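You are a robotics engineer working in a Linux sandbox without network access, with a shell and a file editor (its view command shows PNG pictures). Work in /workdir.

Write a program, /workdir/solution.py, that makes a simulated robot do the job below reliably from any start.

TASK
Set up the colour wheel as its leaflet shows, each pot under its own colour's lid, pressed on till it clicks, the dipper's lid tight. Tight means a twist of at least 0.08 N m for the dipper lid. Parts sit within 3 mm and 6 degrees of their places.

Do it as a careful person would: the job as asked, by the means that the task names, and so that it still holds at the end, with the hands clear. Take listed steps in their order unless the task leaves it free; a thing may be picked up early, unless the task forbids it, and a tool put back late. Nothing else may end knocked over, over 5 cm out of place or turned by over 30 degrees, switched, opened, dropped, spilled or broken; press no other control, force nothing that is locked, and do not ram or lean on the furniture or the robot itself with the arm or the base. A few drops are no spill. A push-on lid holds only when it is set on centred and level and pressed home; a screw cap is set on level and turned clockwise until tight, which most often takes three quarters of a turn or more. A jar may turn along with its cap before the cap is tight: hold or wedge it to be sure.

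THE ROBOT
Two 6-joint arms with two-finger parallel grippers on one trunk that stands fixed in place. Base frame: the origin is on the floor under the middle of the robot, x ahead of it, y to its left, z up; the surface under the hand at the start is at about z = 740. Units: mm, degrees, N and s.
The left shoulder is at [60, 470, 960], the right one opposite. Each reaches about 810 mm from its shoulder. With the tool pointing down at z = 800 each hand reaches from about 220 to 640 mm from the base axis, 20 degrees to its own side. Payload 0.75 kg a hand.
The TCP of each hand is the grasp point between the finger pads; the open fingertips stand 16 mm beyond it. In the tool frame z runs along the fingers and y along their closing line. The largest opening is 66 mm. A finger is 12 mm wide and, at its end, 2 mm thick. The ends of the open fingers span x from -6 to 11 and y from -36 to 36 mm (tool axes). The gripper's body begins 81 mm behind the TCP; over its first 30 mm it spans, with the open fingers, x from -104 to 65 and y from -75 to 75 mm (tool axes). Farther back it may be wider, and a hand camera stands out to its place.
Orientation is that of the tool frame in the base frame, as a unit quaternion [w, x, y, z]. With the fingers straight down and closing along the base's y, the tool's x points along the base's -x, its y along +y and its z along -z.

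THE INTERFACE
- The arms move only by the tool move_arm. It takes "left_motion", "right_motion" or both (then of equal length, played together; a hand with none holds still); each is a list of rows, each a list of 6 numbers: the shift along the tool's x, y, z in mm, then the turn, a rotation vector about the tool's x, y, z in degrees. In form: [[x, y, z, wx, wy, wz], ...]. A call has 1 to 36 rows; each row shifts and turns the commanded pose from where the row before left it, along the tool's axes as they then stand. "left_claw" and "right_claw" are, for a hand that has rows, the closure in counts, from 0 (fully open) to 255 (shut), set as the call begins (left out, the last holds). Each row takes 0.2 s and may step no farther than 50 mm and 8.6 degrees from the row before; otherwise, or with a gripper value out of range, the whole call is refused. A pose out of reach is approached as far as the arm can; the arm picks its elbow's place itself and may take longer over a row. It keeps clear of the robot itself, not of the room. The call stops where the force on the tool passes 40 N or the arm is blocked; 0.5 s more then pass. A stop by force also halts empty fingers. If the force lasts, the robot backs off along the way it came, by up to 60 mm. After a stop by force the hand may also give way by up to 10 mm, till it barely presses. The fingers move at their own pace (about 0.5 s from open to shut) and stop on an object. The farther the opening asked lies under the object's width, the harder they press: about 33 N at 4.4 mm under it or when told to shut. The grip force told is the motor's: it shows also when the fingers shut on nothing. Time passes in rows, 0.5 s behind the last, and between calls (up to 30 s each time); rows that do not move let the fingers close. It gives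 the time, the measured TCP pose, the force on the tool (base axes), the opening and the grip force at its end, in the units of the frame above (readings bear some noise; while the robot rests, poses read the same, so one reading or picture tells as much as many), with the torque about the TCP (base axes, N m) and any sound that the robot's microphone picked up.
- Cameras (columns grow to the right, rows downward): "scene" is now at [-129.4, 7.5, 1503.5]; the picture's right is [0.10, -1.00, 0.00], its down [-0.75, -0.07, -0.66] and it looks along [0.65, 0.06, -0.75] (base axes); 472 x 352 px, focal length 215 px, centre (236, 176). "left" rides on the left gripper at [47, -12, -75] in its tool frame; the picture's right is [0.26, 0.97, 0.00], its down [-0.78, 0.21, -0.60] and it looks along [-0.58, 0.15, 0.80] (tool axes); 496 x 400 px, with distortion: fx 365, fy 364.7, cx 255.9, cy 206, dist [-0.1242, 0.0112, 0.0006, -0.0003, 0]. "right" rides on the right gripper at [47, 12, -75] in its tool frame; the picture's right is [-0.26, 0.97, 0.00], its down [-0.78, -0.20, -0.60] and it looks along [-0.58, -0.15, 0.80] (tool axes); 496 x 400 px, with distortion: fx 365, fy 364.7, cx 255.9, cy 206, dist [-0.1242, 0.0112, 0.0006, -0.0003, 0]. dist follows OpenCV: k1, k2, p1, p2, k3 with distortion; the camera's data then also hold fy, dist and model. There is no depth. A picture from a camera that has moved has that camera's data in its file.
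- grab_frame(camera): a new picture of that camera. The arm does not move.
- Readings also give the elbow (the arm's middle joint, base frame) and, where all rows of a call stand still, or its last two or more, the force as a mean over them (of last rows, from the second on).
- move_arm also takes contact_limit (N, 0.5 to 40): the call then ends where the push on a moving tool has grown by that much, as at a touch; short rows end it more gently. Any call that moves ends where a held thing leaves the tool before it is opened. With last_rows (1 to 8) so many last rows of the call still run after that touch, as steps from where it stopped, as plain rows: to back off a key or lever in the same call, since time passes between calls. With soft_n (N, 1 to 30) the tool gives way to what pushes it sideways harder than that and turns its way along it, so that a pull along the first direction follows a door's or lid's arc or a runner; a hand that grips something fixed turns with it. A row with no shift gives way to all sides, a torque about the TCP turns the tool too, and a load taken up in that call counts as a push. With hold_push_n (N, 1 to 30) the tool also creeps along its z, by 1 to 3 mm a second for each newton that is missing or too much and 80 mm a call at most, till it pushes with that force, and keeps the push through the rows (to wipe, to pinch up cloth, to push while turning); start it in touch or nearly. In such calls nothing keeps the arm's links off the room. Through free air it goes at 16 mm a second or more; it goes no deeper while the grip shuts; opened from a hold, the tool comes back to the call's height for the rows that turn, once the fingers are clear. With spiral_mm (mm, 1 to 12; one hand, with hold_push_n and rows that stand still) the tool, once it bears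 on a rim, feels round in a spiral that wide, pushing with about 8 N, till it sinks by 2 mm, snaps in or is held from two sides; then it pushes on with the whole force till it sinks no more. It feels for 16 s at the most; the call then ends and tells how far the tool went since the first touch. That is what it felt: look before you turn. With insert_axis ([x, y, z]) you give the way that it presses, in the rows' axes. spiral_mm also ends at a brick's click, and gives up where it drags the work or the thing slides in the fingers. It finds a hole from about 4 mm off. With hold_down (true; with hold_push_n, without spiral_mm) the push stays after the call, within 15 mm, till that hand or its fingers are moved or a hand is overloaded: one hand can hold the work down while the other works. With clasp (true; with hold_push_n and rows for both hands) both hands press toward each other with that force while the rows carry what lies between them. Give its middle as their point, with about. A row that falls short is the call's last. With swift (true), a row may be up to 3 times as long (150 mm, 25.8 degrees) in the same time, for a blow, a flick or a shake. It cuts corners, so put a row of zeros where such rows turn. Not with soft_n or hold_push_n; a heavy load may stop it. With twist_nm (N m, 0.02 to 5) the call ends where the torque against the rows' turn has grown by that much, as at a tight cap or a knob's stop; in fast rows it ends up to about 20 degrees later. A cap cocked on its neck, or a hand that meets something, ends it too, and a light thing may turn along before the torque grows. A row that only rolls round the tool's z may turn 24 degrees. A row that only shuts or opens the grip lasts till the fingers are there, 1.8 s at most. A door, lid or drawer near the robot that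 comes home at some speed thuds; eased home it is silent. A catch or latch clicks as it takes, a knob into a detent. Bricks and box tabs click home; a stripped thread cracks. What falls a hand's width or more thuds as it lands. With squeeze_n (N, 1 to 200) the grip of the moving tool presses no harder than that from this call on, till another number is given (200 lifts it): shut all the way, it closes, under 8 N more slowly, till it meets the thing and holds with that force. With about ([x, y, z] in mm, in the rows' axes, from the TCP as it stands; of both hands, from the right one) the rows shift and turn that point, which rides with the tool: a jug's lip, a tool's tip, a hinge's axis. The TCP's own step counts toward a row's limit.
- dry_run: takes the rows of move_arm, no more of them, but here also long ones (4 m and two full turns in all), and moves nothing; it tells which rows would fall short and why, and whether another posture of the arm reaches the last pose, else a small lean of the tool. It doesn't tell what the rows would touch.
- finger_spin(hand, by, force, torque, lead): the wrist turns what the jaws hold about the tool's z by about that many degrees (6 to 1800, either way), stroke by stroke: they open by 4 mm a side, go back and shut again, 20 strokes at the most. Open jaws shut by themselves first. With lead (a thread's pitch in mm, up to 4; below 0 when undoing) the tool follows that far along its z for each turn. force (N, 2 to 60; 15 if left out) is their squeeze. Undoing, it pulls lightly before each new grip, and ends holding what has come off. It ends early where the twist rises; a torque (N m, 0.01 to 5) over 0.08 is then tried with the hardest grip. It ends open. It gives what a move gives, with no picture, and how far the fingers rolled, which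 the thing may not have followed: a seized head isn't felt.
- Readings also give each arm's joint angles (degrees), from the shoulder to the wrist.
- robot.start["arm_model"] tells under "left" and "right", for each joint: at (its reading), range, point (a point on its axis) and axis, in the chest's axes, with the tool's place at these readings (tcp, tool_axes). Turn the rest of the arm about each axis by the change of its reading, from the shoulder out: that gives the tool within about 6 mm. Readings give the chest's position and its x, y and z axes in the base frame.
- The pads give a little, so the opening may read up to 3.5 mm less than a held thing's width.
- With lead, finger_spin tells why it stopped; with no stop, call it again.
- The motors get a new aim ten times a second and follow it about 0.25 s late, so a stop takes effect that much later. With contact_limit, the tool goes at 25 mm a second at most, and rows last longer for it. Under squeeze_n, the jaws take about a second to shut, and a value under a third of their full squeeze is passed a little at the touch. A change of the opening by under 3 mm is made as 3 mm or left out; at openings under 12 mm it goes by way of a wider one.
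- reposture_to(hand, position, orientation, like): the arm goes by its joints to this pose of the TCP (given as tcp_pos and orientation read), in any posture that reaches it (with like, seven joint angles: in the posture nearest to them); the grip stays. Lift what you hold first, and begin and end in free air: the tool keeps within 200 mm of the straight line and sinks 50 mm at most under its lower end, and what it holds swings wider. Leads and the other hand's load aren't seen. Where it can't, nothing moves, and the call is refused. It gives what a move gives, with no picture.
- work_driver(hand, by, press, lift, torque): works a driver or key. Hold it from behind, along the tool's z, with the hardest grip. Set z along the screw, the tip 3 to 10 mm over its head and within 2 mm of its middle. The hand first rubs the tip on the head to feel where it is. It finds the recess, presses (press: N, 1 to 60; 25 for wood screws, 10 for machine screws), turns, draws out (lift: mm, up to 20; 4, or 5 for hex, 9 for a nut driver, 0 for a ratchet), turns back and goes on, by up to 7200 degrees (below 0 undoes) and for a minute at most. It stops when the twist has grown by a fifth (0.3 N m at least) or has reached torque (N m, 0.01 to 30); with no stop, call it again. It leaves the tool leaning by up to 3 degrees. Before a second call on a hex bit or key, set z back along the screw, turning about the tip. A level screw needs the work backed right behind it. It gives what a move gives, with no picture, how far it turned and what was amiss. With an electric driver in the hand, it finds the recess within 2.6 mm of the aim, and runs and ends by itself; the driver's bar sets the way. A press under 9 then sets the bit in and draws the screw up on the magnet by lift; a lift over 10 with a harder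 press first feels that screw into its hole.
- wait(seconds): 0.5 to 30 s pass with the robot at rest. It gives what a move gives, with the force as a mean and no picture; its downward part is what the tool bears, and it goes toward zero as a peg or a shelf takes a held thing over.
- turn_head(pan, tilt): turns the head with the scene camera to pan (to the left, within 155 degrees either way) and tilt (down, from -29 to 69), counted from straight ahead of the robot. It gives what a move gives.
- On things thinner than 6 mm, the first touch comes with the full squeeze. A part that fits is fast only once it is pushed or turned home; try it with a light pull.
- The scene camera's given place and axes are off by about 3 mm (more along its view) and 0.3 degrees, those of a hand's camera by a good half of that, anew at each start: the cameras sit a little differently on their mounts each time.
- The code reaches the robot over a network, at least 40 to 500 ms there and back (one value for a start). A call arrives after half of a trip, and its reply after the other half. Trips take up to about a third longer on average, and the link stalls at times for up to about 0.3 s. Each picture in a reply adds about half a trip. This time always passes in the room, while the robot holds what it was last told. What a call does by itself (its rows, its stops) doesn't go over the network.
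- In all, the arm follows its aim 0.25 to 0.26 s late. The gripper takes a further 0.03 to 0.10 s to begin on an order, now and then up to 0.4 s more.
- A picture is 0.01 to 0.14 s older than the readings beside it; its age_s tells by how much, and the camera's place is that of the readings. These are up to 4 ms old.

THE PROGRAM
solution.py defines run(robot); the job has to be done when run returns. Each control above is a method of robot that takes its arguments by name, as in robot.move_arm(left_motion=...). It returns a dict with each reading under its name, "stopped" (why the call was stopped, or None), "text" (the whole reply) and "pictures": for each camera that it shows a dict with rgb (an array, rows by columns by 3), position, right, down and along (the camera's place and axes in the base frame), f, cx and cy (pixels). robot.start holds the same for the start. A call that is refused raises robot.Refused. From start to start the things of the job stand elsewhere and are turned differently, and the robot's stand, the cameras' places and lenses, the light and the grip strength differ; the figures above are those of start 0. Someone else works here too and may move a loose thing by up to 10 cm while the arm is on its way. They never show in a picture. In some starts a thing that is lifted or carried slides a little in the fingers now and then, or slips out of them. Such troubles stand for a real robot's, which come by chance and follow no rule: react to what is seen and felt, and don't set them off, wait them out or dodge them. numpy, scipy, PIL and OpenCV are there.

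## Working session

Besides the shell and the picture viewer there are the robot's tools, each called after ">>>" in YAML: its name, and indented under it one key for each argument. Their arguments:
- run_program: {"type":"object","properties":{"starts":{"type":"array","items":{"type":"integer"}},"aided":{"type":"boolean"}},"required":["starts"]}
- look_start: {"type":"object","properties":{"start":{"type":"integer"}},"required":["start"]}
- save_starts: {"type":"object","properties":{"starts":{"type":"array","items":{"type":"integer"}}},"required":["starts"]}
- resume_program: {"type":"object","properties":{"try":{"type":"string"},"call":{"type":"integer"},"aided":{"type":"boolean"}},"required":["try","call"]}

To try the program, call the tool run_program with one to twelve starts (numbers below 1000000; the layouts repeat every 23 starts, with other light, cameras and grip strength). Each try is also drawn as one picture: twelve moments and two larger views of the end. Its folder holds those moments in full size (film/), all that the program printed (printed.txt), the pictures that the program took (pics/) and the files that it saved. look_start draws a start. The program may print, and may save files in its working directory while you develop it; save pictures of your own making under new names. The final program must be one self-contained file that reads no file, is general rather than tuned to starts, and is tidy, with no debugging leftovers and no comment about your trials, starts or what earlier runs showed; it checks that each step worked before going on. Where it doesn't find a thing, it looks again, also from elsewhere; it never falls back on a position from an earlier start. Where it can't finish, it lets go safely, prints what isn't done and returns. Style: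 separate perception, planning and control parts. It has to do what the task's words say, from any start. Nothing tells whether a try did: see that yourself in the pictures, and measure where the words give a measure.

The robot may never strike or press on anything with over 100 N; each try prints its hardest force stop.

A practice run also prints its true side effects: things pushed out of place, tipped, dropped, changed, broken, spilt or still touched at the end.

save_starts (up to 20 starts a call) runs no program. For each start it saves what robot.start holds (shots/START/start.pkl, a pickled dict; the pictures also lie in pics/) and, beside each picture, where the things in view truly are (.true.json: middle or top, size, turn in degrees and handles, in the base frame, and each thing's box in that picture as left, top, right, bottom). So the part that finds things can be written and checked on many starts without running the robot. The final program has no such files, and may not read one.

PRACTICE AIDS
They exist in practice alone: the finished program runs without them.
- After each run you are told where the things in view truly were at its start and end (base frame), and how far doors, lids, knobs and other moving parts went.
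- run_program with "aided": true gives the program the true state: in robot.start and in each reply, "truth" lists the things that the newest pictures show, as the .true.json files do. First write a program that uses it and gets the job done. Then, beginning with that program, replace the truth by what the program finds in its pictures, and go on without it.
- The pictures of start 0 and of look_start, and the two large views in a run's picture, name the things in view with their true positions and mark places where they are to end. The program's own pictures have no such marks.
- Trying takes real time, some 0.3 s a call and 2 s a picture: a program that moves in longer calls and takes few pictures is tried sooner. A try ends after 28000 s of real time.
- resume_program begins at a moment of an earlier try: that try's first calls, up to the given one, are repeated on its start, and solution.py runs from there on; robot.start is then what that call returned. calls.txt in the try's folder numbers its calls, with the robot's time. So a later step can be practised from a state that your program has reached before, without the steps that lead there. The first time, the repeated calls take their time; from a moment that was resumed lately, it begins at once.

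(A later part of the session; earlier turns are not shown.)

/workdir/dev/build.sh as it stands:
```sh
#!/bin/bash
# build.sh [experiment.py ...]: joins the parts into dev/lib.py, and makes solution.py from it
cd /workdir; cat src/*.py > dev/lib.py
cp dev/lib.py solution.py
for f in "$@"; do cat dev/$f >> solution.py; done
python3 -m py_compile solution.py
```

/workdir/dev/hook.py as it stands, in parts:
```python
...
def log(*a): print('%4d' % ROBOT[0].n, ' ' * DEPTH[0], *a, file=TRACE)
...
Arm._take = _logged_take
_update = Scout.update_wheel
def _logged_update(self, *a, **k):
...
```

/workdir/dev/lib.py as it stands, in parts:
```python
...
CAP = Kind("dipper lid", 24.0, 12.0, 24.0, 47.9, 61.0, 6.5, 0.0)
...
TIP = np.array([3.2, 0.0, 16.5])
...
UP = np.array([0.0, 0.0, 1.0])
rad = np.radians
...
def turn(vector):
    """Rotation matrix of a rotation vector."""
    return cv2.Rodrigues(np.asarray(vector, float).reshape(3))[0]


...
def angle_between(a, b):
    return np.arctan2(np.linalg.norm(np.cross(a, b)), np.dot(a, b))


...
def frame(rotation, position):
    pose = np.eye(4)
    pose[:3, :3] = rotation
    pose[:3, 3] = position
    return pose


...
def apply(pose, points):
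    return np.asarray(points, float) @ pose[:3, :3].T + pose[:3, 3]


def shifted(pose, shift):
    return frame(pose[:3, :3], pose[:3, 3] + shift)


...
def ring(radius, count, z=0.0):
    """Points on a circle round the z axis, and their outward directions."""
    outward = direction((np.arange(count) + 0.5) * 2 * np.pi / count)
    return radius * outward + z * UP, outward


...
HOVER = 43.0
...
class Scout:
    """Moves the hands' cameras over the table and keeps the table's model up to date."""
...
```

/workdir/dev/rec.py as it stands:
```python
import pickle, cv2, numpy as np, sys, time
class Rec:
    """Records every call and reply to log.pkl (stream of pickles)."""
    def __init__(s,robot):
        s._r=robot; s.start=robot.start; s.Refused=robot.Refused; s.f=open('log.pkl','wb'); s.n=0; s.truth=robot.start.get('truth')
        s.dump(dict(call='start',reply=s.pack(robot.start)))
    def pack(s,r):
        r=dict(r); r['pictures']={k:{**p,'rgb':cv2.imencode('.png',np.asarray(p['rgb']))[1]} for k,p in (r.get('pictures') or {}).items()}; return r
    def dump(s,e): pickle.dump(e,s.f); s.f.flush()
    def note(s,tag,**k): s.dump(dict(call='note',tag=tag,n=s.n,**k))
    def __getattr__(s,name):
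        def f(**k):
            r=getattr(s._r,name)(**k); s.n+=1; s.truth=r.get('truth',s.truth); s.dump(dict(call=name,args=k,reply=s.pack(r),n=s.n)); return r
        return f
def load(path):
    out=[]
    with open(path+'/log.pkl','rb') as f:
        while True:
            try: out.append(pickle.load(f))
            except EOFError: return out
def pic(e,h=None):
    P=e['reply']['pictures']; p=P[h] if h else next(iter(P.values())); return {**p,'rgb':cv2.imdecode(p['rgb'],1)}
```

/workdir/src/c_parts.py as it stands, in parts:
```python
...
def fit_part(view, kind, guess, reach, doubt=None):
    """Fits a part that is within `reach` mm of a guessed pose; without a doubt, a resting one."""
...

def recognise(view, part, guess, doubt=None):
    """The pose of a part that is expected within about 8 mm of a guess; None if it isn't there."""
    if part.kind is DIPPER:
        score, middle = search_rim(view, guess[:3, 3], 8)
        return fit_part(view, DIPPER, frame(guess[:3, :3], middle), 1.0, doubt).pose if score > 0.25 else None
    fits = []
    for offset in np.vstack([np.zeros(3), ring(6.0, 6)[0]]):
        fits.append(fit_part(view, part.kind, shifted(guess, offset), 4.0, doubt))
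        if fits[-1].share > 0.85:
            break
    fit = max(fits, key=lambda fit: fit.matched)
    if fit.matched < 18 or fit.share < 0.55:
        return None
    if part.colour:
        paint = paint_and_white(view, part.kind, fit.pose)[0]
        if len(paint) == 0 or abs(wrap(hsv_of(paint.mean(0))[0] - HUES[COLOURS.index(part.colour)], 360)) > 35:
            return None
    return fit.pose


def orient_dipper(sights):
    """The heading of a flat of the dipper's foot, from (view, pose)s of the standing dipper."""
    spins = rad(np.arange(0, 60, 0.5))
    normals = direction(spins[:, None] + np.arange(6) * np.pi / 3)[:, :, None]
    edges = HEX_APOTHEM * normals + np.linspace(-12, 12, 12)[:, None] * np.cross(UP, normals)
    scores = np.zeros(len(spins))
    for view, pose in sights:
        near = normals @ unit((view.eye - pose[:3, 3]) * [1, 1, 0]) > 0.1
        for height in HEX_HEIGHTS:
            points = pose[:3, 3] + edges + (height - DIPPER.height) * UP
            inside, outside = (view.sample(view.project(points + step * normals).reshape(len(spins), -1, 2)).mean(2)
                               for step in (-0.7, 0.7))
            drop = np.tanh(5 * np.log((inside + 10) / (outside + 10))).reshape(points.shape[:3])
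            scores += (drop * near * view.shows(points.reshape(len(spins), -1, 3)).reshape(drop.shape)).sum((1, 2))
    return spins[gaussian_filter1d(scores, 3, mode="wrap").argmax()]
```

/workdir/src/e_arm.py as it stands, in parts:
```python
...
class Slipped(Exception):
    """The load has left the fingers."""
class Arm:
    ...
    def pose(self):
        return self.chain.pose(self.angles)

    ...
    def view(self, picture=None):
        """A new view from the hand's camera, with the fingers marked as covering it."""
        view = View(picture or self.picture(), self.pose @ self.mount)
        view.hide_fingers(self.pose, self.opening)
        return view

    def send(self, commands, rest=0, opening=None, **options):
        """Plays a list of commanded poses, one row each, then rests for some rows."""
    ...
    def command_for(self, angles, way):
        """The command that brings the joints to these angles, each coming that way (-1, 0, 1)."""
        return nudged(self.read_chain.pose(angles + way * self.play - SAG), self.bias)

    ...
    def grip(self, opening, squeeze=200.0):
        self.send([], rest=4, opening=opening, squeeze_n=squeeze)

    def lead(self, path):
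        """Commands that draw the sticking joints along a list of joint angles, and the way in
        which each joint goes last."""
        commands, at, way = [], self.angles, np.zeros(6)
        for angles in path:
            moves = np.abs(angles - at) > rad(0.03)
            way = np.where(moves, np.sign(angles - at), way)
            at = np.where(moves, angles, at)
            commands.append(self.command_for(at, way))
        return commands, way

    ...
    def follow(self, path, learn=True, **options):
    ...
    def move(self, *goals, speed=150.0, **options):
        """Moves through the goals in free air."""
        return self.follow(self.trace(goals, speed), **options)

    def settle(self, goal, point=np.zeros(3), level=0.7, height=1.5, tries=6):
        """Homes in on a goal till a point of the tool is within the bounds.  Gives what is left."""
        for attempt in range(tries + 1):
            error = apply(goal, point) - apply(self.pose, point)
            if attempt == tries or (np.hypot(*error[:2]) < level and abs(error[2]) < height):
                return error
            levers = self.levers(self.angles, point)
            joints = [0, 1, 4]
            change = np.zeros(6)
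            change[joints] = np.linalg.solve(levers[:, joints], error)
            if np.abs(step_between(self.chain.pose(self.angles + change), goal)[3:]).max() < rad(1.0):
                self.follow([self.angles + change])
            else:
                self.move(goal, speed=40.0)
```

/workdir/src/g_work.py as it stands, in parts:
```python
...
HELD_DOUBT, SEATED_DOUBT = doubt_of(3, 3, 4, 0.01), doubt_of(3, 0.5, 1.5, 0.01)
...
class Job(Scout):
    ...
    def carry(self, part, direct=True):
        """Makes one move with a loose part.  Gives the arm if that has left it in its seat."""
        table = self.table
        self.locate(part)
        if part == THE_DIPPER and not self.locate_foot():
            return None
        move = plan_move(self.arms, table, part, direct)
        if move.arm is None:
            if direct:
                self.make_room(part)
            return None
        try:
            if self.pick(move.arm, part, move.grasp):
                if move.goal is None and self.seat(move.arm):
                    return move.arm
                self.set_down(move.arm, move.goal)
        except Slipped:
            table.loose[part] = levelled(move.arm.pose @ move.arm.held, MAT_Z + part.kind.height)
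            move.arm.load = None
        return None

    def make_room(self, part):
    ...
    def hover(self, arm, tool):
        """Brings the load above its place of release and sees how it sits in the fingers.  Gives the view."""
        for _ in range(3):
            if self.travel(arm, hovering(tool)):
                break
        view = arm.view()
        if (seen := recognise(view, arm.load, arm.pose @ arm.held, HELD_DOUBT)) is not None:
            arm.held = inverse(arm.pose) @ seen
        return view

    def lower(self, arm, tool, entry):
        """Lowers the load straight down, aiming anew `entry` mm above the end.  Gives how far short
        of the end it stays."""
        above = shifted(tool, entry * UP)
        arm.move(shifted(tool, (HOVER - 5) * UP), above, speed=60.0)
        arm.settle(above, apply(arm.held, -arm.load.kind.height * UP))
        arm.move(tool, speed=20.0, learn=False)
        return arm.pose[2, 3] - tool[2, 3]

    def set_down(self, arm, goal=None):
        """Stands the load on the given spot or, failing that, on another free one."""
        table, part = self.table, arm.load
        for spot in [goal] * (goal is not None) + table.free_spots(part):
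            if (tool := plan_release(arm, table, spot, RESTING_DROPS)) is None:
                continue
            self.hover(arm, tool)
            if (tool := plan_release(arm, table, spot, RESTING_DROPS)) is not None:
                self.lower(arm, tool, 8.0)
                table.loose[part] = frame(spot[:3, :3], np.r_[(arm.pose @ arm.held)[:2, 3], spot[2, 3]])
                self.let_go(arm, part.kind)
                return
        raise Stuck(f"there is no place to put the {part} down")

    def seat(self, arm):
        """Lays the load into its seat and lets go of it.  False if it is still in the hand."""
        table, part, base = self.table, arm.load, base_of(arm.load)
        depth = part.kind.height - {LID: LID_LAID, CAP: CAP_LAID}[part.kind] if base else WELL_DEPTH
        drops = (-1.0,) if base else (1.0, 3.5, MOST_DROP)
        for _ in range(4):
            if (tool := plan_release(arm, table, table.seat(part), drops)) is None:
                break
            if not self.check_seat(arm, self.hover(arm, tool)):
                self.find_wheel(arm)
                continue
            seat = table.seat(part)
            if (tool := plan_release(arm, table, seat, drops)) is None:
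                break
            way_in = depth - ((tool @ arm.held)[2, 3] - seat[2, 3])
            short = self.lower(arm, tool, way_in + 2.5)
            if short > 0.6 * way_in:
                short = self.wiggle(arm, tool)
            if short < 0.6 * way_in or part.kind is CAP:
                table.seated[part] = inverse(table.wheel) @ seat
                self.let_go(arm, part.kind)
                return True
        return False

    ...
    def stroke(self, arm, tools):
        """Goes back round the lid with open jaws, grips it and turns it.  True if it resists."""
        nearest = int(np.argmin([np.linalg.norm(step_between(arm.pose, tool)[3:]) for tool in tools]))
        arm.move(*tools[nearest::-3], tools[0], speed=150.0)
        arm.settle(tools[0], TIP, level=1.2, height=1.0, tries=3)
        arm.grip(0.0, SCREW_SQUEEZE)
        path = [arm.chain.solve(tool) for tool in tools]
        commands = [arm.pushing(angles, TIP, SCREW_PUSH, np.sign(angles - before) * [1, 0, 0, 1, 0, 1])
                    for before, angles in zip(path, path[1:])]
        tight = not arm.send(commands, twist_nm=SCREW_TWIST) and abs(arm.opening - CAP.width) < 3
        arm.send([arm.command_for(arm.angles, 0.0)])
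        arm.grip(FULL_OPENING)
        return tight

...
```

```bash
cd /workdir && python3 - <<'EOF'
import re
def sub(path, old, new, count=1):
    s=open(path).read(); assert s.count(old)>=1, (path, old); open(path,'w').write(s.replace(old,new,count))

sub('src/c_parts.py','''def recognise(view, part, guess, doubt=None):
    """The pose of a part that is expected within about 8 mm of a guess; None if it isn't there."""''','''def recognise(view, part, guess, doubt=None, rivals=()):
    """The pose of a part that is expected within about 8 mm of a guess, or else close to one of
    the rival guesses; None if it isn't there."""''')
sub('src/c_parts.py','''    for offset in np.vstack([np.zeros(3), ring(6.0, 6)[0]]):
        fits.append(fit_part(view, part.kind, shifted(guess, offset), 4.0, doubt))
        if fits[-1].share > 0.85:
            break
    fit = max(fits, key=lambda fit: fit.matched)
''','''    for start in (guess, *rivals, *(shifted(guess, offset) for offset in ring(6.0, 6)[0])):
        fits.append(fit_part(view, part.kind, start, 4.0, doubt))
        if fits[0].share > 0.8 or fits[-1].share > 0.9:
            break
    fit = max(fits, key=lambda fit: fit.matched)
    if angle_between(fit.pose[:3, 2], guess[:3, 2]) > rad(6):
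        fit = fit_part(view, part.kind, fit.pose, 1.0, doubt)
''')
sub('src/c_parts.py','''def orient_dipper(sights):''','''def swung(tool, kind, pose):
    """Poses that a held part can take by swinging about the line between the pads."""
    pinch = apply(tool, TIP - [0.0, 0.0, kind.inset + 2])
    return [frame(turn(angle * tool[:3, 1]), pinch) @ shifted(pose, -pinch) for angle in rad([10, -10, 20, -20, 32, -32])]


def orient_dipper(sights):''')

sub('src/e_arm.py','''    def lead(self, path):''','''    def relax(self):
        """Takes the push off whatever the hand bears on."""
        self.send([self.command_for(self.angles, 0.0)])

    def lead(self, path):''')
sub('src/e_arm.py','level=0.7, height=1.5, tries=6):','level=0.7, height=1.5, tries=6, learn=True):')
sub('src/e_arm.py','''                self.follow([self.angles + change])
            else:
                self.move(goal, speed=40.0)''','''                self.follow([self.angles + change], learn)
            else:
                self.move(goal, speed=40.0, learn=learn)''')

sub('src/g_work.py','''        arm.load = None
        arm.grip(kind.opening)''','''        arm.load = None
        arm.relax()
        arm.grip(kind.opening)''')
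sub('src/g_work.py','''        arm.send([arm.command_for(arm.angles, 0.0)])
''','''        arm.relax()
''')
sub('src/g_work.py','''        view = arm.view()
        if (seen := recognise(view, arm.load, arm.pose @ arm.held, HELD_DOUBT)) is not None:
            arm.held''','''        view, guess = arm.view(), arm.pose @ arm.held
        if (seen := recognise(view, arm.load, guess, HELD_DOUBT, swung(arm.pose, arm.load.kind, guess))) is not None:
            arm.held''')
sub('src/g_work.py','''    def lower(self, arm, tool, entry):
        """Lowers the load straight down, aiming anew `entry` mm above the end.  Gives how far short
        of the end it stays."""
        above = shifted(tool, entry * UP)
        arm.move(shifted(tool, (HOVER - 5) * UP), above, speed=60.0)
        arm.settle(above, apply(arm.held, -arm.load.kind.height * UP))
        arm.move(tool, speed=20.0, learn=False)
''','''    def lower(self, arm, tool, entry=None):
        """Lowers the load straight down.  If it enters something `entry` mm above the end, the aim is
        set right just before and just after that.  Gives how far short of the end it stays."""
        foot = apply(arm.held, -arm.load.kind.height * UP)
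        above = shifted(tool, ((entry or 4.0) + 2.5) * UP)
        arm.move(shifted(tool, (HOVER - 5) * UP), above, speed=60.0)
        arm.settle(above, foot, level=0.9 if entry else 2.0)
        if entry:
            inside = shifted(tool, (entry - 1.5) * UP)
            arm.move(inside, speed=20.0, learn=False)
            arm.settle(inside, foot, level=0.6, height=2.5, tries=3, learn=False)
        arm.move(tool, speed=20.0, learn=False)
''')
sub('src/g_work.py','self.lower(arm, tool, 8.0)','self.lower(arm, tool)')
sub('src/g_work.py','''            short = self.lower(arm, tool, way_in + 2.5)
            if short > 0.6 * way_in:''','''            short = self.lower(arm, tool, way_in)
            if short > 0.6 * way_in or part.kind is CAP:''')
sub('dev/hook.py','''_update = Scout.update_wheel''','''_slip = Slipped.__init__
def _logged_slip(self, *a):
    _slip(self, *a); log('SLIP')
Slipped.__init__ = _logged_slip
_update = Scout.update_wheel''')
EOF
dev/build.sh hook.py && echo ok
```

```text
ok
```

>>> run_program:
  starts: [0,1,3,5,7,8,9,13,20,21,22,4]
  aided: true

```text
start 0: the program ran to its end; ended at 997 s after 765 calls; force stops 0; side effects: none; picture: runs/021_start0/film.png
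truly, at the start (base frame, mm): colour wheel disc middle [510.0, 60.0, 760.0], turned -90.0 degrees; yellow paint pot middle [450.0, 260.0, 769.0], turned -123.0 degrees; orange paint pot middle [628.0, 281.0, 769.0], turned -147.0 degrees; red paint pot middle [454.0, 404.0, 769.0], turned -104.0 degrees; pink paint pot middle [653.0, 107.0, 769.0], turned -71.0 degrees; purple paint pot middle [399.0, 198.0, 769.0], turned -167.0 degrees; blue paint pot middle [400.0, 396.0, 769.0], turned 170.0 degrees; teal paint pot middle [438.0, 317.0, 769.0], turned 11.0 degrees; green paint pot middle [344.0, 302.0, 757.0], turned 43.0 degrees; water dipper middle [639.0, 360.0, 777.0], turned 64.0 degrees; yellow pot lid middle [326.0, -266.0, 745.0], turned -18.0 degrees; orange pot lid middle [443.0, -296.0, 757.0], turned 68.0 degrees; red pot lid middle [645.0, -132.0, 757.0], turned -36.0 degrees; pink pot lid middle [388.0, -81.0, 753.0], turned 71.0 degrees; purple pot lid middle [542.0, -81.0, 757.0], turned 103.0 degrees; blue pot lid middle [433.0, -156.0, 757.0], turned -90.0 degrees
truly, at the end (base frame, mm): colour wheel disc middle [510.0, 61.0, 760.0], turned -90.0 degrees; yellow paint pot middle [579.0, 60.0, 774.0], turned -94.0 degrees; orange paint pot middle [558.0, 13.0, 774.0], turned 172.0 degrees; water dipper middle [510.0, 60.0, 782.0], turned 29.0 degrees; yellow pot lid middle [579.0, 60.0, 790.0], turned 34.0 degrees; orange pot lid middle [558.0, 13.0, 790.0], turned -173.0 degrees; red pot lid middle [510.0, -7.0, 790.0], turned 4.0 degrees; pink pot lid middle [462.0, 13.0, 790.0], turned -65.0 degrees; purple pot lid middle [443.0, 61.0, 790.0], turned 122.0 degrees; blue pot lid middle [463.0, 109.0, 790.0], turned 25.0 degrees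; teal pot lid middle [511.0, 129.0, 790.0], turned 6.0 degrees; green pot lid middle [559.0, 109.0, 790.0], turned -177.0 degrees; dipper lid middle [510.0, 60.0, 805.0], turned -47.0 degrees
calls 765 cpu 26

start 1: the program ran to its end; ended at 244 s after 179 calls; force stops 0; side effects: none; picture: runs/021_start1/film.png
truly, at the start (base frame, mm): colour wheel disc middle [510.0, 10.0, 760.0], turned -90.0 degrees; yellow paint pot middle [380.0, 12.0, 757.0], turned -96.0 degrees; orange paint pot middle [651.0, 188.0, 769.0], turned -71.0 degrees; red paint pot middle [448.0, 196.0, 769.0], turned 104.0 degrees; pink paint pot middle [569.0, 226.0, 769.0], turned -90.0 degrees; purple paint pot middle [354.0, 272.0, 757.0], turned 89.0 degrees; blue paint pot middle [440.0, 277.0, 769.0], turned -152.0 degrees; teal paint pot middle [506.0, 218.0, 769.0], turned 82.0 degrees; green paint pot middle [444.0, 347.0, 769.0], turned 143.0 degrees; water dipper middle [623.0, 329.0, 777.0], turned 30.0 degrees; yellow pot lid middle [504.0, -269.0, 757.0], turned 128.0 degrees; orange pot lid middle [374.0, -303.0, 745.0], turned 36.0 degrees; red pot lid middle [654.0, -165.0, 757.0], turned 63.0 degrees; pink pot lid middle [472.0, -154.0, 757.0], turned 1.0 degrees; purple pot lid middle [560.0, -129.0, 757.0], turned 7.0 degrees; blue pot lid middle [433.0, -206.0, 757.0], turned -90.0 degrees
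truly, at the end (base frame, mm): colour wheel disc middle [511.0, 14.0, 760.0], turned -86.0 degrees; yellow paint pot middle [380.0, 12.0, 757.0], turned -96.0 degrees; orange paint pot middle [651.0, 188.0, 769.0], turned -71.0 degrees; red paint pot middle [448.0, 196.0, 769.0], turned 104.0 degrees; pink paint pot middle [569.0, 226.0, 769.0], turned -90.0 degrees; purple paint pot middle [354.0, 272.0, 757.0], turned 89.0 degrees; blue paint pot middle [440.0, 277.0, 769.0], turned -152.0 degrees; teal paint pot middle [506.0, 218.0, 769.0], turned 82.0 degrees; green paint pot middle [444.0, 347.0, 769.0], turned 143.0 degrees; water dipper middle [511.0, 15.0, 782.0], turned -27.0 degrees; yellow pot lid middle [504.0, -269.0, 757.0], turned 128.0 degrees; orange pot lid middle [374.0, -303.0, 745.0], turned 36.0 degrees; red pot lid middle [654.0, -165.0, 757.0], turned 63.0 degrees; pink pot lid middle [472.0, -154.0, 757.0], turned 1.0 degrees; purple pot lid middle [560.0, -129.0, 757.0], turned 7.0 degrees; blue pot lid middle [433.0, -206.0, 757.0], turned -90.0 degrees
Stopped: the dipper would not go into its place.
Not done: dipper, dipper lid, pink pot, red pot, orange pot, yellow pot, green pot, teal pot, blue pot, purple pot, green lid, teal lid, blue lid, purple lid, pink lid, red lid, orange lid, yellow lid
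calls 179 cpu 19

start 3: the program ran to its end; ended at 260 s after 179 calls; force stops 0; side effects: none; picture: runs/021_start3/film.png
truly, at the start (base frame, mm): colour wheel disc middle [510.0, -40.0, 760.0], turned -90.0 degrees; yellow paint pot middle [415.0, 315.0, 769.0], turned 128.0 degrees; orange paint pot middle [551.0, 138.0, 769.0], turned 114.0 degrees; red paint pot middle [370.0, 237.0, 757.0], turned -160.0 degrees; pink paint pot middle [629.0, 108.0, 769.0], turned 173.0 degrees; purple paint pot middle [351.0, 164.0, 757.0], turned 152.0 degrees; blue paint pot middle [484.0, 247.0, 769.0], turned 85.0 degrees; teal paint pot middle [473.0, 114.0, 769.0], turned 145.0 degrees; green paint pot middle [407.0, 93.0, 769.0], turned -66.0 degrees; water dipper middle [636.0, 190.0, 777.0], turned 73.0 degrees; yellow pot lid middle [399.0, -341.0, 757.0], turned 136.0 degrees; orange pot lid middle [509.0, -367.0, 757.0], turned 70.0 degrees; red pot lid middle [659.0, -186.0, 757.0], turned 177.0 degrees; pink pot lid middle [433.0, -190.0, 757.0], turned -90.0 degrees; purple pot lid middle [665.0, -135.0, 757.0], turned 23.0 degrees; blue pot lid middle [296.0, -191.0, 745.0], turned 151.0 degrees
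truly, at the end (base frame, mm): colour wheel disc middle [513.0, -36.0, 760.0], turned -89.0 degrees; yellow paint pot middle [415.0, 315.0, 769.0], turned 128.0 degrees; orange paint pot middle [551.0, 138.0, 769.0], turned 114.0 degrees; red paint pot middle [370.0, 237.0, 757.0], turned -160.0 degrees; pink paint pot middle [629.0, 108.0, 769.0], turned 173.0 degrees; purple paint pot middle [351.0, 164.0, 757.0], turned 152.0 degrees; blue paint pot middle [484.0, 247.0, 769.0], turned 85.0 degrees; teal paint pot middle [473.0, 114.0, 769.0], turned 145.0 degrees; green paint pot middle [407.0, 93.0, 769.0], turned -66.0 degrees; water dipper middle [513.0, -35.0, 782.0], turned 31.0 degrees; yellow pot lid middle [399.0, -341.0, 757.0], turned 136.0 degrees; orange pot lid middle [509.0, -367.0, 757.0], turned 70.0 degrees; red pot lid middle [659.0, -186.0, 757.0], turned 177.0 degrees; pink pot lid middle [433.0, -190.0, 757.0], turned -90.0 degrees; purple pot lid middle [665.0, -135.0, 757.0], turned 23.0 degrees; blue pot lid middle [296.0, -191.0, 745.0], turned 151.0 degrees
Stopped: the dipper would not go into its place.
Not done: dipper, dipper lid, pink pot, red pot, orange pot, yellow pot, green pot, teal pot, blue pot, purple pot, green lid, teal lid, blue lid, purple lid, pink lid, red lid, orange lid, yellow lid
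calls 179 cpu 20

start 5: the program ran to its end; ended at 229 s after 174 calls; force stops 0; side effects: none; picture: runs/021_start5/film.png
truly, at the start (base frame, mm): colour wheel disc middle [510.0, 10.0, 760.0], turned -90.0 degrees; yellow paint pot middle [347.0, 256.0, 757.0], turned 26.0 degrees; orange paint pot middle [617.0, 220.0, 769.0], turned -144.0 degrees; red paint pot middle [353.0, 315.0, 757.0], turned -146.0 degrees; pink paint pot middle [664.0, 131.0, 769.0], turned -143.0 degrees; purple paint pot middle [443.0, 271.0, 769.0], turned -157.0 degrees; blue paint pot middle [419.0, 344.0, 769.0], turned 31.0 degrees; teal paint pot middle [447.0, 159.0, 769.0], turned -163.0 degrees; green paint pot middle [482.0, 372.0, 769.0], turned -104.0 degrees; water dipper middle [521.0, 306.0, 777.0], turned -79.0 degrees; yellow pot lid middle [429.0, -306.0, 757.0], turned -165.0 degrees; orange pot lid middle [497.0, -340.0, 757.0], turned 32.0 degrees; red pot lid middle [581.0, -147.0, 757.0], turned -178.0 degrees; pink pot lid middle [446.0, -183.0, 757.0], turned 31.0 degrees; purple pot lid middle [647.0, -191.0, 757.0], turned -172.0 degrees; blue pot lid middle [339.0, -177.0, 745.0], turned -149.0 degrees
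truly, at the end (base frame, mm): colour wheel disc middle [512.0, 13.0, 760.0], turned -95.0 degrees; yellow paint pot middle [347.0, 256.0, 757.0], turned 26.0 degrees; orange paint pot middle [617.0, 220.0, 769.0], turned -144.0 degrees; red paint pot middle [353.0, 315.0, 757.0], turned -146.0 degrees; pink paint pot middle [664.0, 131.0, 769.0], turned -143.0 degrees; purple paint pot middle [443.0, 271.0, 769.0], turned -157.0 degrees; blue paint pot middle [419.0, 344.0, 769.0], turned 31.0 degrees; teal paint pot middle [447.0, 159.0, 769.0], turned -163.0 degrees; green paint pot middle [482.0, 372.0, 769.0], turned -104.0 degrees; water dipper middle [512.0, 14.0, 782.0], turned -94.0 degrees; yellow pot lid middle [429.0, -306.0, 757.0], turned -165.0 degrees; orange pot lid middle [497.0, -340.0, 757.0], turned 33.0 degrees; pink pot lid middle [446.0, -183.0, 757.0], turned 31.0 degrees; blue pot lid middle [339.0, -177.0, 745.0], turned -149.0 degrees; teal pot lid middle [501.0, -206.0, 757.0], turned -90.0 degrees; green pot lid middle [501.0, -140.0, 757.0], turned -90.0 degrees
Stopped: the dipper would not go into its place.
Not done: dipper, dipper lid, pink pot, red pot, orange pot, yellow pot, green pot, teal pot, blue pot, purple pot, green lid, teal lid, blue lid, purple lid, pink lid, red lid, orange lid, yellow lid
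calls 174 cpu 18

start 7: the program ran to its end; ended at 1245 s after 902 calls; force stops 0; side effects: none; picture: runs/021_start7/film.png
truly, at the start (base frame, mm): colour wheel disc middle [515.0, -40.0, 760.0], turned -90.0 degrees; yellow paint pot middle [365.0, -121.0, 757.0], turned -105.0 degrees; orange paint pot middle [630.0, 178.0, 769.0], turned -162.0 degrees; red paint pot middle [418.0, 246.0, 769.0], turned -39.0 degrees; pink paint pot middle [623.0, 117.0, 769.0], turned -167.0 degrees; purple paint pot middle [459.0, 315.0, 769.0], turned -42.0 degrees; blue paint pot middle [452.0, 122.0, 769.0], turned -58.0 degrees; teal paint pot middle [348.0, 156.0, 757.0], turned 148.0 degrees; green paint pot middle [367.0, 304.0, 757.0], turned 40.0 degrees; water dipper middle [529.0, 307.0, 777.0], turned -84.0 degrees; yellow pot lid middle [354.0, -339.0, 745.0], turned -41.0 degrees; orange pot lid middle [502.0, -402.0, 757.0], turned -128.0 degrees; red pot lid middle [655.0, -246.0, 757.0], turned 89.0 degrees; pink pot lid middle [393.0, -202.0, 753.0], turned 143.0 degrees; purple pot lid middle [601.0, -200.0, 757.0], turned -93.0 degrees; blue pot lid middle [439.0, -257.0, 757.0], turned -90.0 degrees
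truly, at the end (base frame, mm): colour wheel disc middle [517.0, -40.0, 760.0], turned -90.0 degrees; yellow paint pot middle [585.0, -40.0, 774.0], turned -170.0 degrees; orange paint pot middle [565.0, -88.0, 774.0], turned 155.0 degrees; red paint pot middle [517.0, -108.0, 774.0], turned -55.0 degrees; green paint pot middle [565.0, 8.0, 774.0], turned -73.0 degrees; water dipper middle [517.0, -40.0, 782.0], turned -150.0 degrees; yellow pot lid middle [585.0, -40.0, 790.0], turned -140.0 degrees; red pot lid middle [517.0, -108.0, 790.0], turned 88.0 degrees; pink pot lid middle [469.0, -88.0, 790.0], turned 14.0 degrees; purple pot lid middle [449.0, -40.0, 790.0], turned -74.0 degrees; blue pot lid middle [469.0, 8.0, 790.0], turned -110.0 degrees; teal pot lid middle [517.0, 28.0, 790.0], turned -98.0 degrees; green pot lid middle [565.0, 8.0, 790.0], turned -8.0 degrees; dipper lid middle [517.0, -40.0, 805.0], turned 31.0 degrees
calls 902 cpu 30

start 8: the program ran to its end; ended at 1178 s after 843 calls; force stops 0; side effects: none; picture: runs/021_start8/film.png
truly, at the start (base frame, mm): colour wheel disc middle [510.0, -90.0, 760.0], turned -90.0 degrees; yellow paint pot middle [507.0, 279.0, 769.0], turned -69.0 degrees; orange paint pot middle [565.0, 101.0, 769.0], turned 111.0 degrees; red paint pot middle [460.0, 150.0, 769.0], turned 178.0 degrees; pink paint pot middle [619.0, 66.0, 769.0], turned 127.0 degrees; purple paint pot middle [368.0, 56.0, 755.0], turned -89.0 degrees; blue paint pot middle [380.0, 131.0, 757.0], turned -145.0 degrees; teal paint pot middle [368.0, 229.0, 757.0], turned -4.0 degrees; green paint pot middle [488.0, 80.0, 769.0], turned 160.0 degrees; water dipper middle [610.0, 186.0, 777.0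], turned 36.0 degrees; yellow pot lid middle [321.0, -366.0, 745.0], turned 23.0 degrees; orange pot lid middle [384.0, -440.0, 752.0], turned 14.0 degrees; red pot lid middle [587.0, -257.0, 757.0], turned -14.0 degrees; pink pot lid middle [497.0, -299.0, 757.0], turned -5.0 degrees; purple pot lid middle [643.0, -233.0, 757.0], turned 126.0 degrees; blue pot lid middle [397.0, -263.0, 757.0], turned -10.0 degrees
truly, at the end (base frame, mm): colour wheel disc middle [511.0, -89.0, 760.0], turned -90.0 degrees; yellow paint pot middle [579.0, -89.0, 774.0], turned -142.0 degrees; orange paint pot middle [559.0, -137.0, 774.0], turned 111.0 degrees; red paint pot middle [511.0, -157.0, 774.0], turned 139.0 degrees; pink paint pot middle [463.0, -137.0, 774.0], turned 68.0 degrees; purple paint pot middle [443.0, -89.0, 774.0], turned -37.0 degrees; blue paint pot middle [462.0, -41.0, 774.0], turned -115.0 degrees; teal paint pot middle [511.0, -21.0, 774.0], turned -104.0 degrees; green paint pot middle [559.0, -41.0, 774.0], turned 141.0 degrees; water dipper middle [510.0, -89.0, 782.0], turned -31.0 degrees; yellow pot lid middle [579.0, -89.0, 790.0], turned 132.0 degrees; orange pot lid middle [559.0, -137.0, 790.0], turned 112.0 degrees; red pot lid middle [511.0, -157.0, 790.0], turned -4.0 degrees; pink pot lid middle [463.0, -137.0, 790.0], turned 35.0 degrees; purple pot lid middle [443.0, -89.0, 790.0], turned 155.0 degrees; blue pot lid middle [462.0, -41.0, 790.0], turned 0.0 degrees
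calls 843 cpu 31

start 9: the program ran to its end; ended at 282 s after 190 calls; force stops 0; side effects: none; picture: runs/021_start9/film.png
truly, at the start (base frame, mm): colour wheel disc middle [520.0, -36.0, 760.0], turned -89.0 degrees; yellow paint pot middle [353.0, 124.0, 755.0], turned 87.0 degrees; orange paint pot middle [660.0, 31.0, 769.0], turned 68.0 degrees; red paint pot middle [491.0, 176.0, 769.0], turned -89.0 degrees; pink paint pot middle [625.0, 149.0, 769.0], turned 175.0 degrees; purple paint pot middle [343.0, 169.0, 757.0], turned 14.0 degrees; blue paint pot middle [348.0, 238.0, 755.0], turned 88.0 degrees; teal paint pot middle [421.0, 173.0, 769.0], turned 89.0 degrees; green paint pot middle [365.0, 330.0, 755.0], turned -92.0 degrees; water dipper middle [538.0, 299.0, 777.0], turned -2.0 degrees; orange pot lid middle [315.0, -297.0, 745.0], turned 74.0 degrees; red pot lid middle [628.0, -251.0, 757.0], turned 160.0 degrees; pink pot lid middle [338.0, -113.0, 745.0], turned -61.0 degrees; purple pot lid middle [562.0, -196.0, 757.0], turned 138.0 degrees; blue pot lid middle [429.0, -234.0, 757.0], turned 83.0 degrees; teal pot lid middle [277.0, -102.0, 745.0], turned 119.0 degrees
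truly, at the end (base frame, mm): colour wheel disc middle [518.0, -30.0, 760.0], turned -87.0 degrees; yellow paint pot middle [353.0, 124.0, 755.0], turned 87.0 degrees; orange paint pot middle [660.0, 31.0, 769.0], turned 68.0 degrees; red paint pot middle [491.0, 176.0, 769.0], turned -89.0 degrees; pink paint pot middle [625.0, 149.0, 769.0], turned 175.0 degrees; purple paint pot middle [343.0, 169.0, 757.0], turned 14.0 degrees; blue paint pot middle [348.0, 238.0, 755.0], turned 88.0 degrees; teal paint pot middle [421.0, 173.0, 769.0], turned 89.0 degrees; green paint pot middle [365.0, 330.0, 755.0], turned -92.0 degrees; water dipper middle [518.0, -30.0, 782.0], turned 33.0 degrees; yellow pot lid middle [489.0, -369.0, 757.0], turned -58.0 degrees; orange pot lid middle [315.0, -297.0, 745.0], turned 74.0 degrees; red pot lid middle [628.0, -251.0, 757.0], turned 160.0 degrees; pink pot lid middle [338.0, -113.0, 745.0], turned -61.0 degrees; purple pot lid middle [562.0, -196.0, 757.0], turned 138.0 degrees; blue pot lid middle [429.0, -234.0, 757.0], turned 83.0 degrees
Stopped: the dipper would not go into its place.
Not done: dipper, dipper lid, pink pot, red pot, orange pot, yellow pot, green pot, teal pot, blue pot, purple pot, green lid, teal lid, blue lid, purple lid, pink lid, red lid, orange lid, yellow lid
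calls 190 cpu 22

start 13: the program ran to its end; ended at 1493 s after 931 calls; force stops 0; side effects: none; picture: runs/021_start13/film.png
truly, at the start (base frame, mm): colour wheel disc middle [510.0, -40.0, 760.0], turned -90.0 degrees; yellow paint pot middle [445.0, 110.0, 769.0], turned -67.0 degrees; orange paint pot middle [654.0, 154.0, 769.0], turned -171.0 degrees; red paint pot middle [347.0, 115.0, 755.0], turned -91.0 degrees; pink paint pot middle [645.0, 91.0, 769.0], turned 51.0 degrees; purple paint pot middle [377.0, 163.0, 757.0], turned 70.0 degrees; blue paint pot middle [334.0, 379.0, 755.0], turned 102.0 degrees; teal paint pot middle [435.0, 279.0, 769.0], turned 75.0 degrees; green paint pot middle [453.0, 224.0, 769.0], turned -92.0 degrees; water dipper middle [538.0, 318.0, 777.0], turned -163.0 degrees; yellow pot lid middle [346.0, -403.0, 745.0], turned 119.0 degrees; orange pot lid middle [484.0, -418.0, 757.0], turned 156.0 degrees; red pot lid middle [633.0, -234.0, 757.0], turned -118.0 degrees; pink pot lid middle [327.0, -149.0, 745.0], turned 117.0 degrees; purple pot lid middle [563.0, -253.0, 757.0], turned -112.0 degrees; blue pot lid middle [349.0, -240.0, 745.0], turned -147.0 degrees
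truly, at the end (base frame, mm): colour wheel disc middle [511.0, -37.0, 760.0], turned -95.0 degrees; yellow paint pot middle [578.0, -42.0, 774.0], turned -109.0 degrees; orange paint pot middle [555.0, -88.0, 774.0], turned 121.0 degrees; red paint pot middle [505.0, -104.0, 774.0], turned -161.0 degrees; pink paint pot middle [459.0, -81.0, 774.0], turned 30.0 degrees; purple paint pot middle [443.0, -31.0, 774.0], turned 125.0 degrees; blue paint pot middle [467.0, 15.0, 774.0], turned -171.0 degrees; teal paint pot middle [516.0, 31.0, 774.0], turned 93.0 degrees; water dipper middle [510.0, -37.0, 782.0], turned -156.0 degrees; pink pot lid middle [459.0, -81.0, 790.0], turned 113.0 degrees; purple pot lid middle [443.0, -31.0, 790.0], turned -86.0 degrees; blue pot lid middle [467.0, 15.0, 790.0], turned -83.0 degrees; green pot lid middle [563.0, 7.0, 790.0], turned -126.0 degrees; dipper lid middle [510.0, -37.0, 805.0], turned -130.0 degrees
calls 931 cpu 38

start 20: the program ran to its end; ended at 1240 s after 794 calls; force stops 0; side effects: none; picture: runs/021_start20/film.png
truly, at the start (base frame, mm): colour wheel disc middle [510.0, -140.0, 760.0], turned -90.0 degrees; yellow paint pot middle [488.0, 9.0, 769.0], turned 6.0 degrees; orange paint pot middle [662.0, -29.0, 769.0], turned -25.0 degrees; red paint pot middle [488.0, 88.0, 769.0], turned 122.0 degrees; pink paint pot middle [645.0, -108.0, 769.0], turned 112.0 degrees; purple paint pot middle [406.0, 56.0, 769.0], turned -179.0 degrees; blue paint pot middle [431.0, 155.0, 769.0], turned 88.0 degrees; teal paint pot middle [374.0, 112.0, 757.0], turned 43.0 degrees; green paint pot middle [352.0, 219.0, 755.0], turned -92.0 degrees; water dipper middle [558.0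, 200.0, 777.0], turned -179.0 degrees; yellow pot lid middle [463.0, -415.0, 757.0], turned -109.0 degrees; orange pot lid middle [334.0, -450.0, 745.0], turned -133.0 degrees; red pot lid middle [655.0, -300.0, 757.0], turned 158.0 degrees; pink pot lid middle [274.0, -206.0, 745.0], turned -125.0 degrees; purple pot lid middle [573.0, -320.0, 757.0], turned -133.0 degrees; blue pot lid middle [433.0, -356.0, 757.0], turned -90.0 degrees
truly, at the end (base frame, mm): colour wheel disc middle [511.0, -140.0, 760.0], turned -90.0 degrees; yellow paint pot middle [579.0, -139.0, 774.0], turned -14.0 degrees; orange paint pot middle [559.0, -188.0, 774.0], turned -166.0 degrees; red paint pot middle [511.0, -208.0, 774.0], turned -175.0 degrees; pink paint pot middle [463.0, -188.0, 774.0], turned 80.0 degrees; purple paint pot middle [443.0, -140.0, 774.0], turned -179.0 degrees; blue paint pot middle [463.0, -92.0, 774.0], turned -22.0 degrees; teal paint pot middle [511.0, -72.0, 774.0], turned 62.0 degrees; green paint pot middle [559.0, -92.0, 774.0], turned -175.0 degrees; water dipper middle [511.0, -139.0, 782.0], turned 150.0 degrees; orange pot lid middle [559.0, -188.0, 790.0], turned -134.0 degrees; red pot lid middle [511.0, -208.0, 790.0], turned 158.0 degrees; pink pot lid middle [463.0, -188.0, 790.0], turned -164.0 degrees; purple pot lid middle [443.0, -140.0, 790.0], turned -112.0 degrees; blue pot lid middle [463.0, -92.0, 790.0], turned -60.0 degrees; dipper lid middle [511.0, -139.0, 805.0], turned 115.0 degrees
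calls 794 cpu 32

start 21: the program ran to its end; ended at 853 s after 523 calls; force stops 0; side effects: none; picture: runs/021_start21/film.png
truly, at the start (base frame, mm): colour wheel disc middle [517.0, 40.0, 760.0], turned -90.0 degrees; yellow paint pot middle [471.0, 228.0, 769.0], turned -148.0 degrees; orange paint pot middle [669.0, 68.0, 769.0], turned 70.0 degrees; red paint pot middle [409.0, 274.0, 769.0], turned 81.0 degrees; pink paint pot middle [661.0, 185.0, 769.0], turned -146.0 degrees; purple paint pot middle [359.0, 351.0, 755.0], turned 90.0 degrees; blue paint pot middle [460.0, 378.0, 769.0], turned -95.0 degrees; teal paint pot middle [335.0, 297.0, 757.0], turned 26.0 degrees; green paint pot middle [443.0, 323.0, 769.0], turned -90.0 degrees; water dipper middle [545.0, 395.0, 777.0], turned -58.0 degrees; yellow pot lid middle [393.0, -220.0, 753.0], turned -81.0 degrees; orange pot lid middle [479.0, -314.0, 757.0], turned -130.0 degrees; red pot lid middle [608.0, -164.0, 757.0], turned -11.0 degrees; pink pot lid middle [274.0, -48.0, 745.0], turned -121.0 degrees; purple pot lid middle [666.0, -95.0, 757.0], turned 84.0 degrees; blue pot lid middle [364.0, -21.0, 745.0], turned -19.0 degrees
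truly, at the end (base frame, mm): colour wheel disc middle [529.0, 39.0, 760.0], turned -91.0 degrees; yellow paint pot middle [484.0, 229.0, 769.0], turned -149.0 degrees; orange paint pot middle [577.0, -8.0, 778.0], turned -28.0 degrees; red paint pot middle [527.0, -29.0, 774.0], turned 122.0 degrees; pink paint pot middle [480.0, -8.0, 774.0], turned -158.0 degrees; purple paint pot middle [359.0, 351.0, 755.0], turned 90.0 degrees; blue paint pot middle [476.0, 379.0, 769.0], turned -96.0 degrees; teal paint pot middle [335.0, 297.0, 757.0], turned 26.0 degrees; green paint pot middle [457.0, 325.0, 769.0], turned -91.0 degrees; water dipper middle [529.0, 39.0, 782.0], turned -93.0 degrees; yellow pot lid middle [394.0, -218.0, 752.0], turned -78.0 degrees; orange pot lid middle [482.0, -313.0, 757.0], turned -131.0 degrees; red pot lid middle [613.0, -165.0, 757.0], turned -12.0 degrees; pink pot lid middle [274.0, -48.0, 745.0], turned -121.0 degrees; purple pot lid middle [673.0, -97.0, 757.0], turned 83.0 degrees; blue pot lid middle [364.0, -21.0, 745.0], turned -19.0 degrees
Stopped: the orange pot would not go into its place.
Not done: orange pot, yellow pot, green pot, teal pot, blue pot, purple pot, green lid, teal lid, blue lid, purple lid, pink lid, red lid, orange lid, yellow lid
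calls 523 cpu 27

start 22: the program ran to its end; ended at 1262 s after 832 calls; force stops 0; side effects: none; picture: runs/021_start22/film.png
truly, at the start (base frame, mm): colour wheel disc middle [510.0, -140.0, 760.0], turned -90.0 degrees; yellow paint pot middle [377.0, 160.0, 757.0], turned 22.0 degrees; orange paint pot middle [553.0, 50.0, 769.0], turned -178.0 degrees; red paint pot middle [361.0, 63.0, 757.0], turned -29.0 degrees; pink paint pot middle [655.0, -100.0, 769.0], turned 123.0 degrees; purple paint pot middle [436.0, 168.0, 769.0], turned -179.0 degrees; blue paint pot middle [365.0, 228.0, 755.0], turned 88.0 degrees; teal paint pot middle [453.0, 19.0, 769.0], turned 59.0 degrees; green paint pot middle [454.0, 224.0, 769.0], turned -56.0 degrees; water dipper middle [640.0, 101.0, 777.0], turned 156.0 degrees; yellow pot lid middle [351.0, -362.0, 745.0], turned -122.0 degrees; orange pot lid middle [460.0, -404.0, 757.0], turned 152.0 degrees; red pot lid middle [632.0, -290.0, 757.0], turned -142.0 degrees; pink pot lid middle [386.0, -291.0, 752.0], turned -121.0 degrees; purple pot lid middle [590.0, -351.0, 757.0], turned -45.0 degrees; blue pot lid middle [510.0, -326.0, 757.0], turned -171.0 degrees
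truly, at the end (base frame, mm): colour wheel disc middle [512.0, -139.0, 760.0], turned -90.0 degrees; yellow paint pot middle [580.0, -138.0, 774.0], turned -32.0 degrees; orange paint pot middle [560.0, -187.0, 774.0], turned 101.0 degrees; red paint pot middle [512.0, -206.0, 774.0], turned -55.0 degrees; pink paint pot middle [463.0, -186.0, 774.0], turned -147.0 degrees; purple paint pot middle [444.0, -138.0, 774.0], turned 132.0 degrees; blue paint pot middle [464.0, -90.0, 774.0], turned -103.0 degrees; teal paint pot middle [512.0, -70.0, 774.0], turned 68.0 degrees; green paint pot middle [560.0, -91.0, 774.0], turned -130.0 degrees; water dipper middle [512.0, -139.0, 782.0], turned 89.0 degrees; yellow pot lid middle [580.0, -138.0, 790.0], turned 178.0 degrees; orange pot lid middle [560.0, -187.0, 790.0], turned 173.0 degrees; red pot lid middle [512.0, -206.0, 790.0], turned -132.0 degrees; pink pot lid middle [463.0, -186.0, 790.0], turned 85.0 degrees; purple pot lid middle [444.0, -138.0, 790.0], turned -15.0 degrees; blue pot lid middle [464.0, -90.0, 790.0], turned -151.0 degrees
calls 832 cpu 32

start 4: the program ran to its end; ended at 243 s after 183 calls; force stops 0; side effects: none; picture: runs/021_start4/film.png
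truly, at the start (base frame, mm): colour wheel disc middle [510.0, -40.0, 760.0], turned -90.0 degrees; yellow paint pot middle [373.0, 274.0, 757.0], turned 58.0 degrees; orange paint pot middle [593.0, 152.0, 769.0], turned 15.0 degrees; red paint pot middle [424.0, 301.0, 769.0], turned 94.0 degrees; pink paint pot middle [661.0, 135.0, 769.0], turned 121.0 degrees; purple paint pot middle [354.0, 207.0, 757.0], turned -168.0 degrees; blue paint pot middle [343.0, 143.0, 755.0], turned 99.0 degrees; teal paint pot middle [485.0, 288.0, 769.0], turned 73.0 degrees; green paint pot middle [482.0, 215.0, 769.0], turned 111.0 degrees; water dipper middle [651.0, 225.0, 777.0], turned -70.0 degrees; yellow pot lid middle [428.0, -385.0, 757.0], turned -17.0 degrees; orange pot lid middle [287.0, -273.0, 745.0], turned -92.0 degrees; red pot lid middle [630.0, -248.0, 757.0], turned 114.0 degrees; pink pot lid middle [328.0, -113.0, 745.0], turned -60.0 degrees; purple pot lid middle [567.0, -246.0, 757.0], turned 46.0 degrees; blue pot lid middle [301.0, -172.0, 745.0], turned -163.0 degrees
truly, at the end (base frame, mm): colour wheel disc middle [513.0, -34.0, 760.0], turned -104.0 degrees; yellow paint pot middle [373.0, 274.0, 757.0], turned 58.0 degrees; orange paint pot middle [593.0, 152.0, 769.0], turned 15.0 degrees; red paint pot middle [424.0, 301.0, 769.0], turned 94.0 degrees; pink paint pot middle [661.0, 135.0, 769.0], turned 122.0 degrees; purple paint pot middle [354.0, 207.0, 757.0], turned -168.0 degrees; blue paint pot middle [343.0, 143.0, 755.0], turned 99.0 degrees; teal paint pot middle [485.0, 288.0, 769.0], turned 73.0 degrees; green paint pot middle [482.0, 215.0, 769.0], turned 111.0 degrees; water dipper middle [513.0, -34.0, 782.0], turned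 -105.0 degrees; yellow pot lid middle [428.0, -385.0, 757.0], turned -17.0 degrees; orange pot lid middle [287.0, -273.0, 745.0], turned -92.0 degrees; red pot lid middle [630.0, -248.0, 757.0], turned 114.0 degrees; pink pot lid middle [328.0, -113.0, 745.0], turned -60.0 degrees; purple pot lid middle [567.0, -246.0, 757.0], turned 46.0 degrees; blue pot lid middle [301.0, -172.0, 745.0], turned -163.0 degrees
Stopped: the dipper would not go into its place.
Not done: dipper, dipper lid, pink pot, red pot, orange pot, yellow pot, green pot, teal pot, blue pot, purple pot, green lid, teal lid, blue lid, purple lid, pink lid, red lid, orange lid, yellow lid
calls 183 cpu 19
```

```bash
cd /workdir && python3 tmp/sum.py 021_start1 021_start3 021_start5 021_start9 021_start4 | cut -c1-300; sed -n '/> install dipper/,$p' runs/021_start1/trace.txt | head -42 | cut -c1-200
```

```text
021_start1 FIND_WHEEL 
80 dipper: P(0.6,L,22) low 7.60 WIG 1.17 INSPECT-NO LOCATE_FOOT-NO LOCATE_FOOT-NO LOCATE_FOOT-NO LOCATE_FOOT-NO LOCATE_FOOT-NO LOCATE_FOOT-NO LOCATE_FOOT-NO
021_start3 FIND_WHEEL 
80 dipper: P(2.2,L,31) low 7.83 WIG 0.44 INSPECT-NO LOCATE_FOOT-NO LOCATE_FOOT-NO LOCATE_FOOT-NO LOCATE_FOOT-NO LOCATE_FOOT-NO LOCATE_FOOT-NO LOCATE_FOOT-NO
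021_start5 FIND_WHEEL 
80 dipper: P(0.8,L,22) low 8.55 WIG 4.34 INSPECT-NO LOCATE_FOOT-NO LOCATE_FOOT-NO LOCATE_FOOT-NO LOCATE_FOOT-NO LOCATE_FOOT-NO LOCATE_FOOT-NO LOCATE_FOOT-NO
021_start9 FIND_WHEEL 
94 dipper: P(3.2,L,31) low 6.81 WIG -0.22 INSPECT-NO LOCATE_FOOT-NO LOCATE_FOOT-NO LOCATE_FOOT-NO LOCATE_FOOT-NO LOCATE_FOOT-NO LOCATE_FOOT-NO LOCATE_FOOT-NO
021_start4 FIND_WHEEL 
80 dipper: P(2.0,L,31) low 6.84 WIG -1.12 INSPECT-NO LOCATE_FOOT-NO LOCATE_FOOT-NO LOCATE_FOOT-NO LOCATE_FOOT-NO LOCATE_FOOT-NO LOCATE_FOOT-NO LOCATE_FOOT-NO
  80  > install dipper
  80   > carry dipper
  84    < recognise dipper [622.4 327.6 801.5]<0.0@-15 = [622.6 327.  801.4]<0.0@-9 ([623.0, 329.0, 777.0], 0, 30.0)
  84    < locate dipper = None
  86    < recognise dipper [622.6 327.  801.4]<0.0@-9 = [621.2 327.6 801.6]<0.0@33 ([623.0, 329.0, 777.0], 0, 30.0)
  88    < recognise dipper [622.6 327.  801.4]<0.0@-9 = [621.6 328.2 801.4]<0.0@8 ([623.0, 329.0, 777.0], 0, 30.0)
  90    < recognise dipper [622.6 327.  801.4]<0.0@-9 = [621.1 327.9 801.5]<0.1@-12 ([623.0, 329.0, 777.0], 0, 30.0)
  90    < orient_dipper  = 0.51
  90    < locate_foot  = True
  90    plan dipper [621.1 327.9 801.5]<0.0@0 Move(0.6 L lean 22 goal None)
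  92    < recognise dipper [621.1 327.9 801.5]<0.0@0 = [621.8 327.4 801.9]<0.1@-178 ([623.0, 329.0, 777.0], 0, 30.0)
  94    < settle L [621.5 327.4 799.2]<157.9@-1 [ 3.2  0.  16.5] = [ 0.3  0.1 -0.2]
  95    < pick L dipper [-0.3  0.2 -2.7]<158.0@-30 = True
  95    > seat L
  99     < recognise dipper [509.7   9.7 850.1]<0.5@-103 [3.  3.  3.  0.1 0.1 0. ] = [509.9   9.3 849.9]<0.5@152 ([512.0, 11.0, 825.0], 0, -29.0)
  99     < hover L [508.5   8.3 805.4]<157.6@-60 = 
  99     wheel True [ 0.1 -0.4  0.1] -0.0
  99     < check_seat L = True
 106     < settle L [508.5   8.2 819.3]<158.3@-60 [17.8  0.1 44.2] = [-0.9 -0.7  0.3]
 110     < settle L [508.5   8.2 815.3]<158.3@-60 [17.8  0.1 44.2] = [0.6 0.2 1.3]
 111     < lower L [508.5   8.2 805.8]<158.3@-60 11.00 = 7.60
 115     < wiggle L [508.5   8.2 805.8]<158.3@-60 = 1.17
 118     < let_go L dipper = None
 118    < seat = True
 118   < carry = L
 119   wheel False [0. 0. 0.] 0.0
 119   < recognise dipper [508.3   8.3 806.6]<0.1@-124 [3.  3.  3.  0.1 0.1 0. ] = [509.   13.4 805.8]<0.5@109 ([511.0, 15.0, 782.0], 0, -27.0)
 119   < inspect L dipper = False
 119   > carry dipper
 121    < recognise dipper [502.4  16.9 818.5]<0.0@-54 = [502.   17.9 818.4]<0.0@-150 ([511.0, 15.0, 782.0], 0, -27.0)
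 121    < locate dipper = None
 123    < recognise dipper [502.   17.9 818.4]<0.0@-150 = [504.2  26.1 818.5]<0.0@108 ([511.0, 15.0, 782.0], 0, -27.0)
 125    < recognise dipper [502.   17.9 818.4]<0.0@-150 = [499.4  20.6 818.4]<0.0@-17 ([511.0, 15.0, 782.0], 0, -27.0)
 127    < recognise dipper [502.   17.9 818.4]<0.0@-150 = [493.7  13.8 818.4]<0.0@128 ([511.0, 15.0, 782.0], 0, -27.0)
 127    < locate_foot  = False
 127   < carry = None
 127   > carry dipper
 129    < recognise dipper [502.   17.9 818.4]<0.0@-150 = [502.2  16.3 818.4]<0.0@-105 ([511.0, 15.0, 782.0], 0, -27.0)
 129    < locate dipper = None
 131    < recognise dipper [502.2  16.3 818.4]<0.0@-105 = [503.4  24.  818.4]<0.0@-67 ([511.0, 15.0, 782.0], 0, -27.0)
 133    < recognise dipper [502.2  16.3 818.4]<0.0@-105 = [497.8  21.5 818.4]<0.0@-63 ([511.0, 15.0, 782.0], 0, -27.0)
 135    < recognise dipper [502.2  16.3 818.4]<0.0@-105 = [493.9  14.9 818.4]<0.0@103 ([511.0, 15.0, 782.0], 0, -27.0)
```

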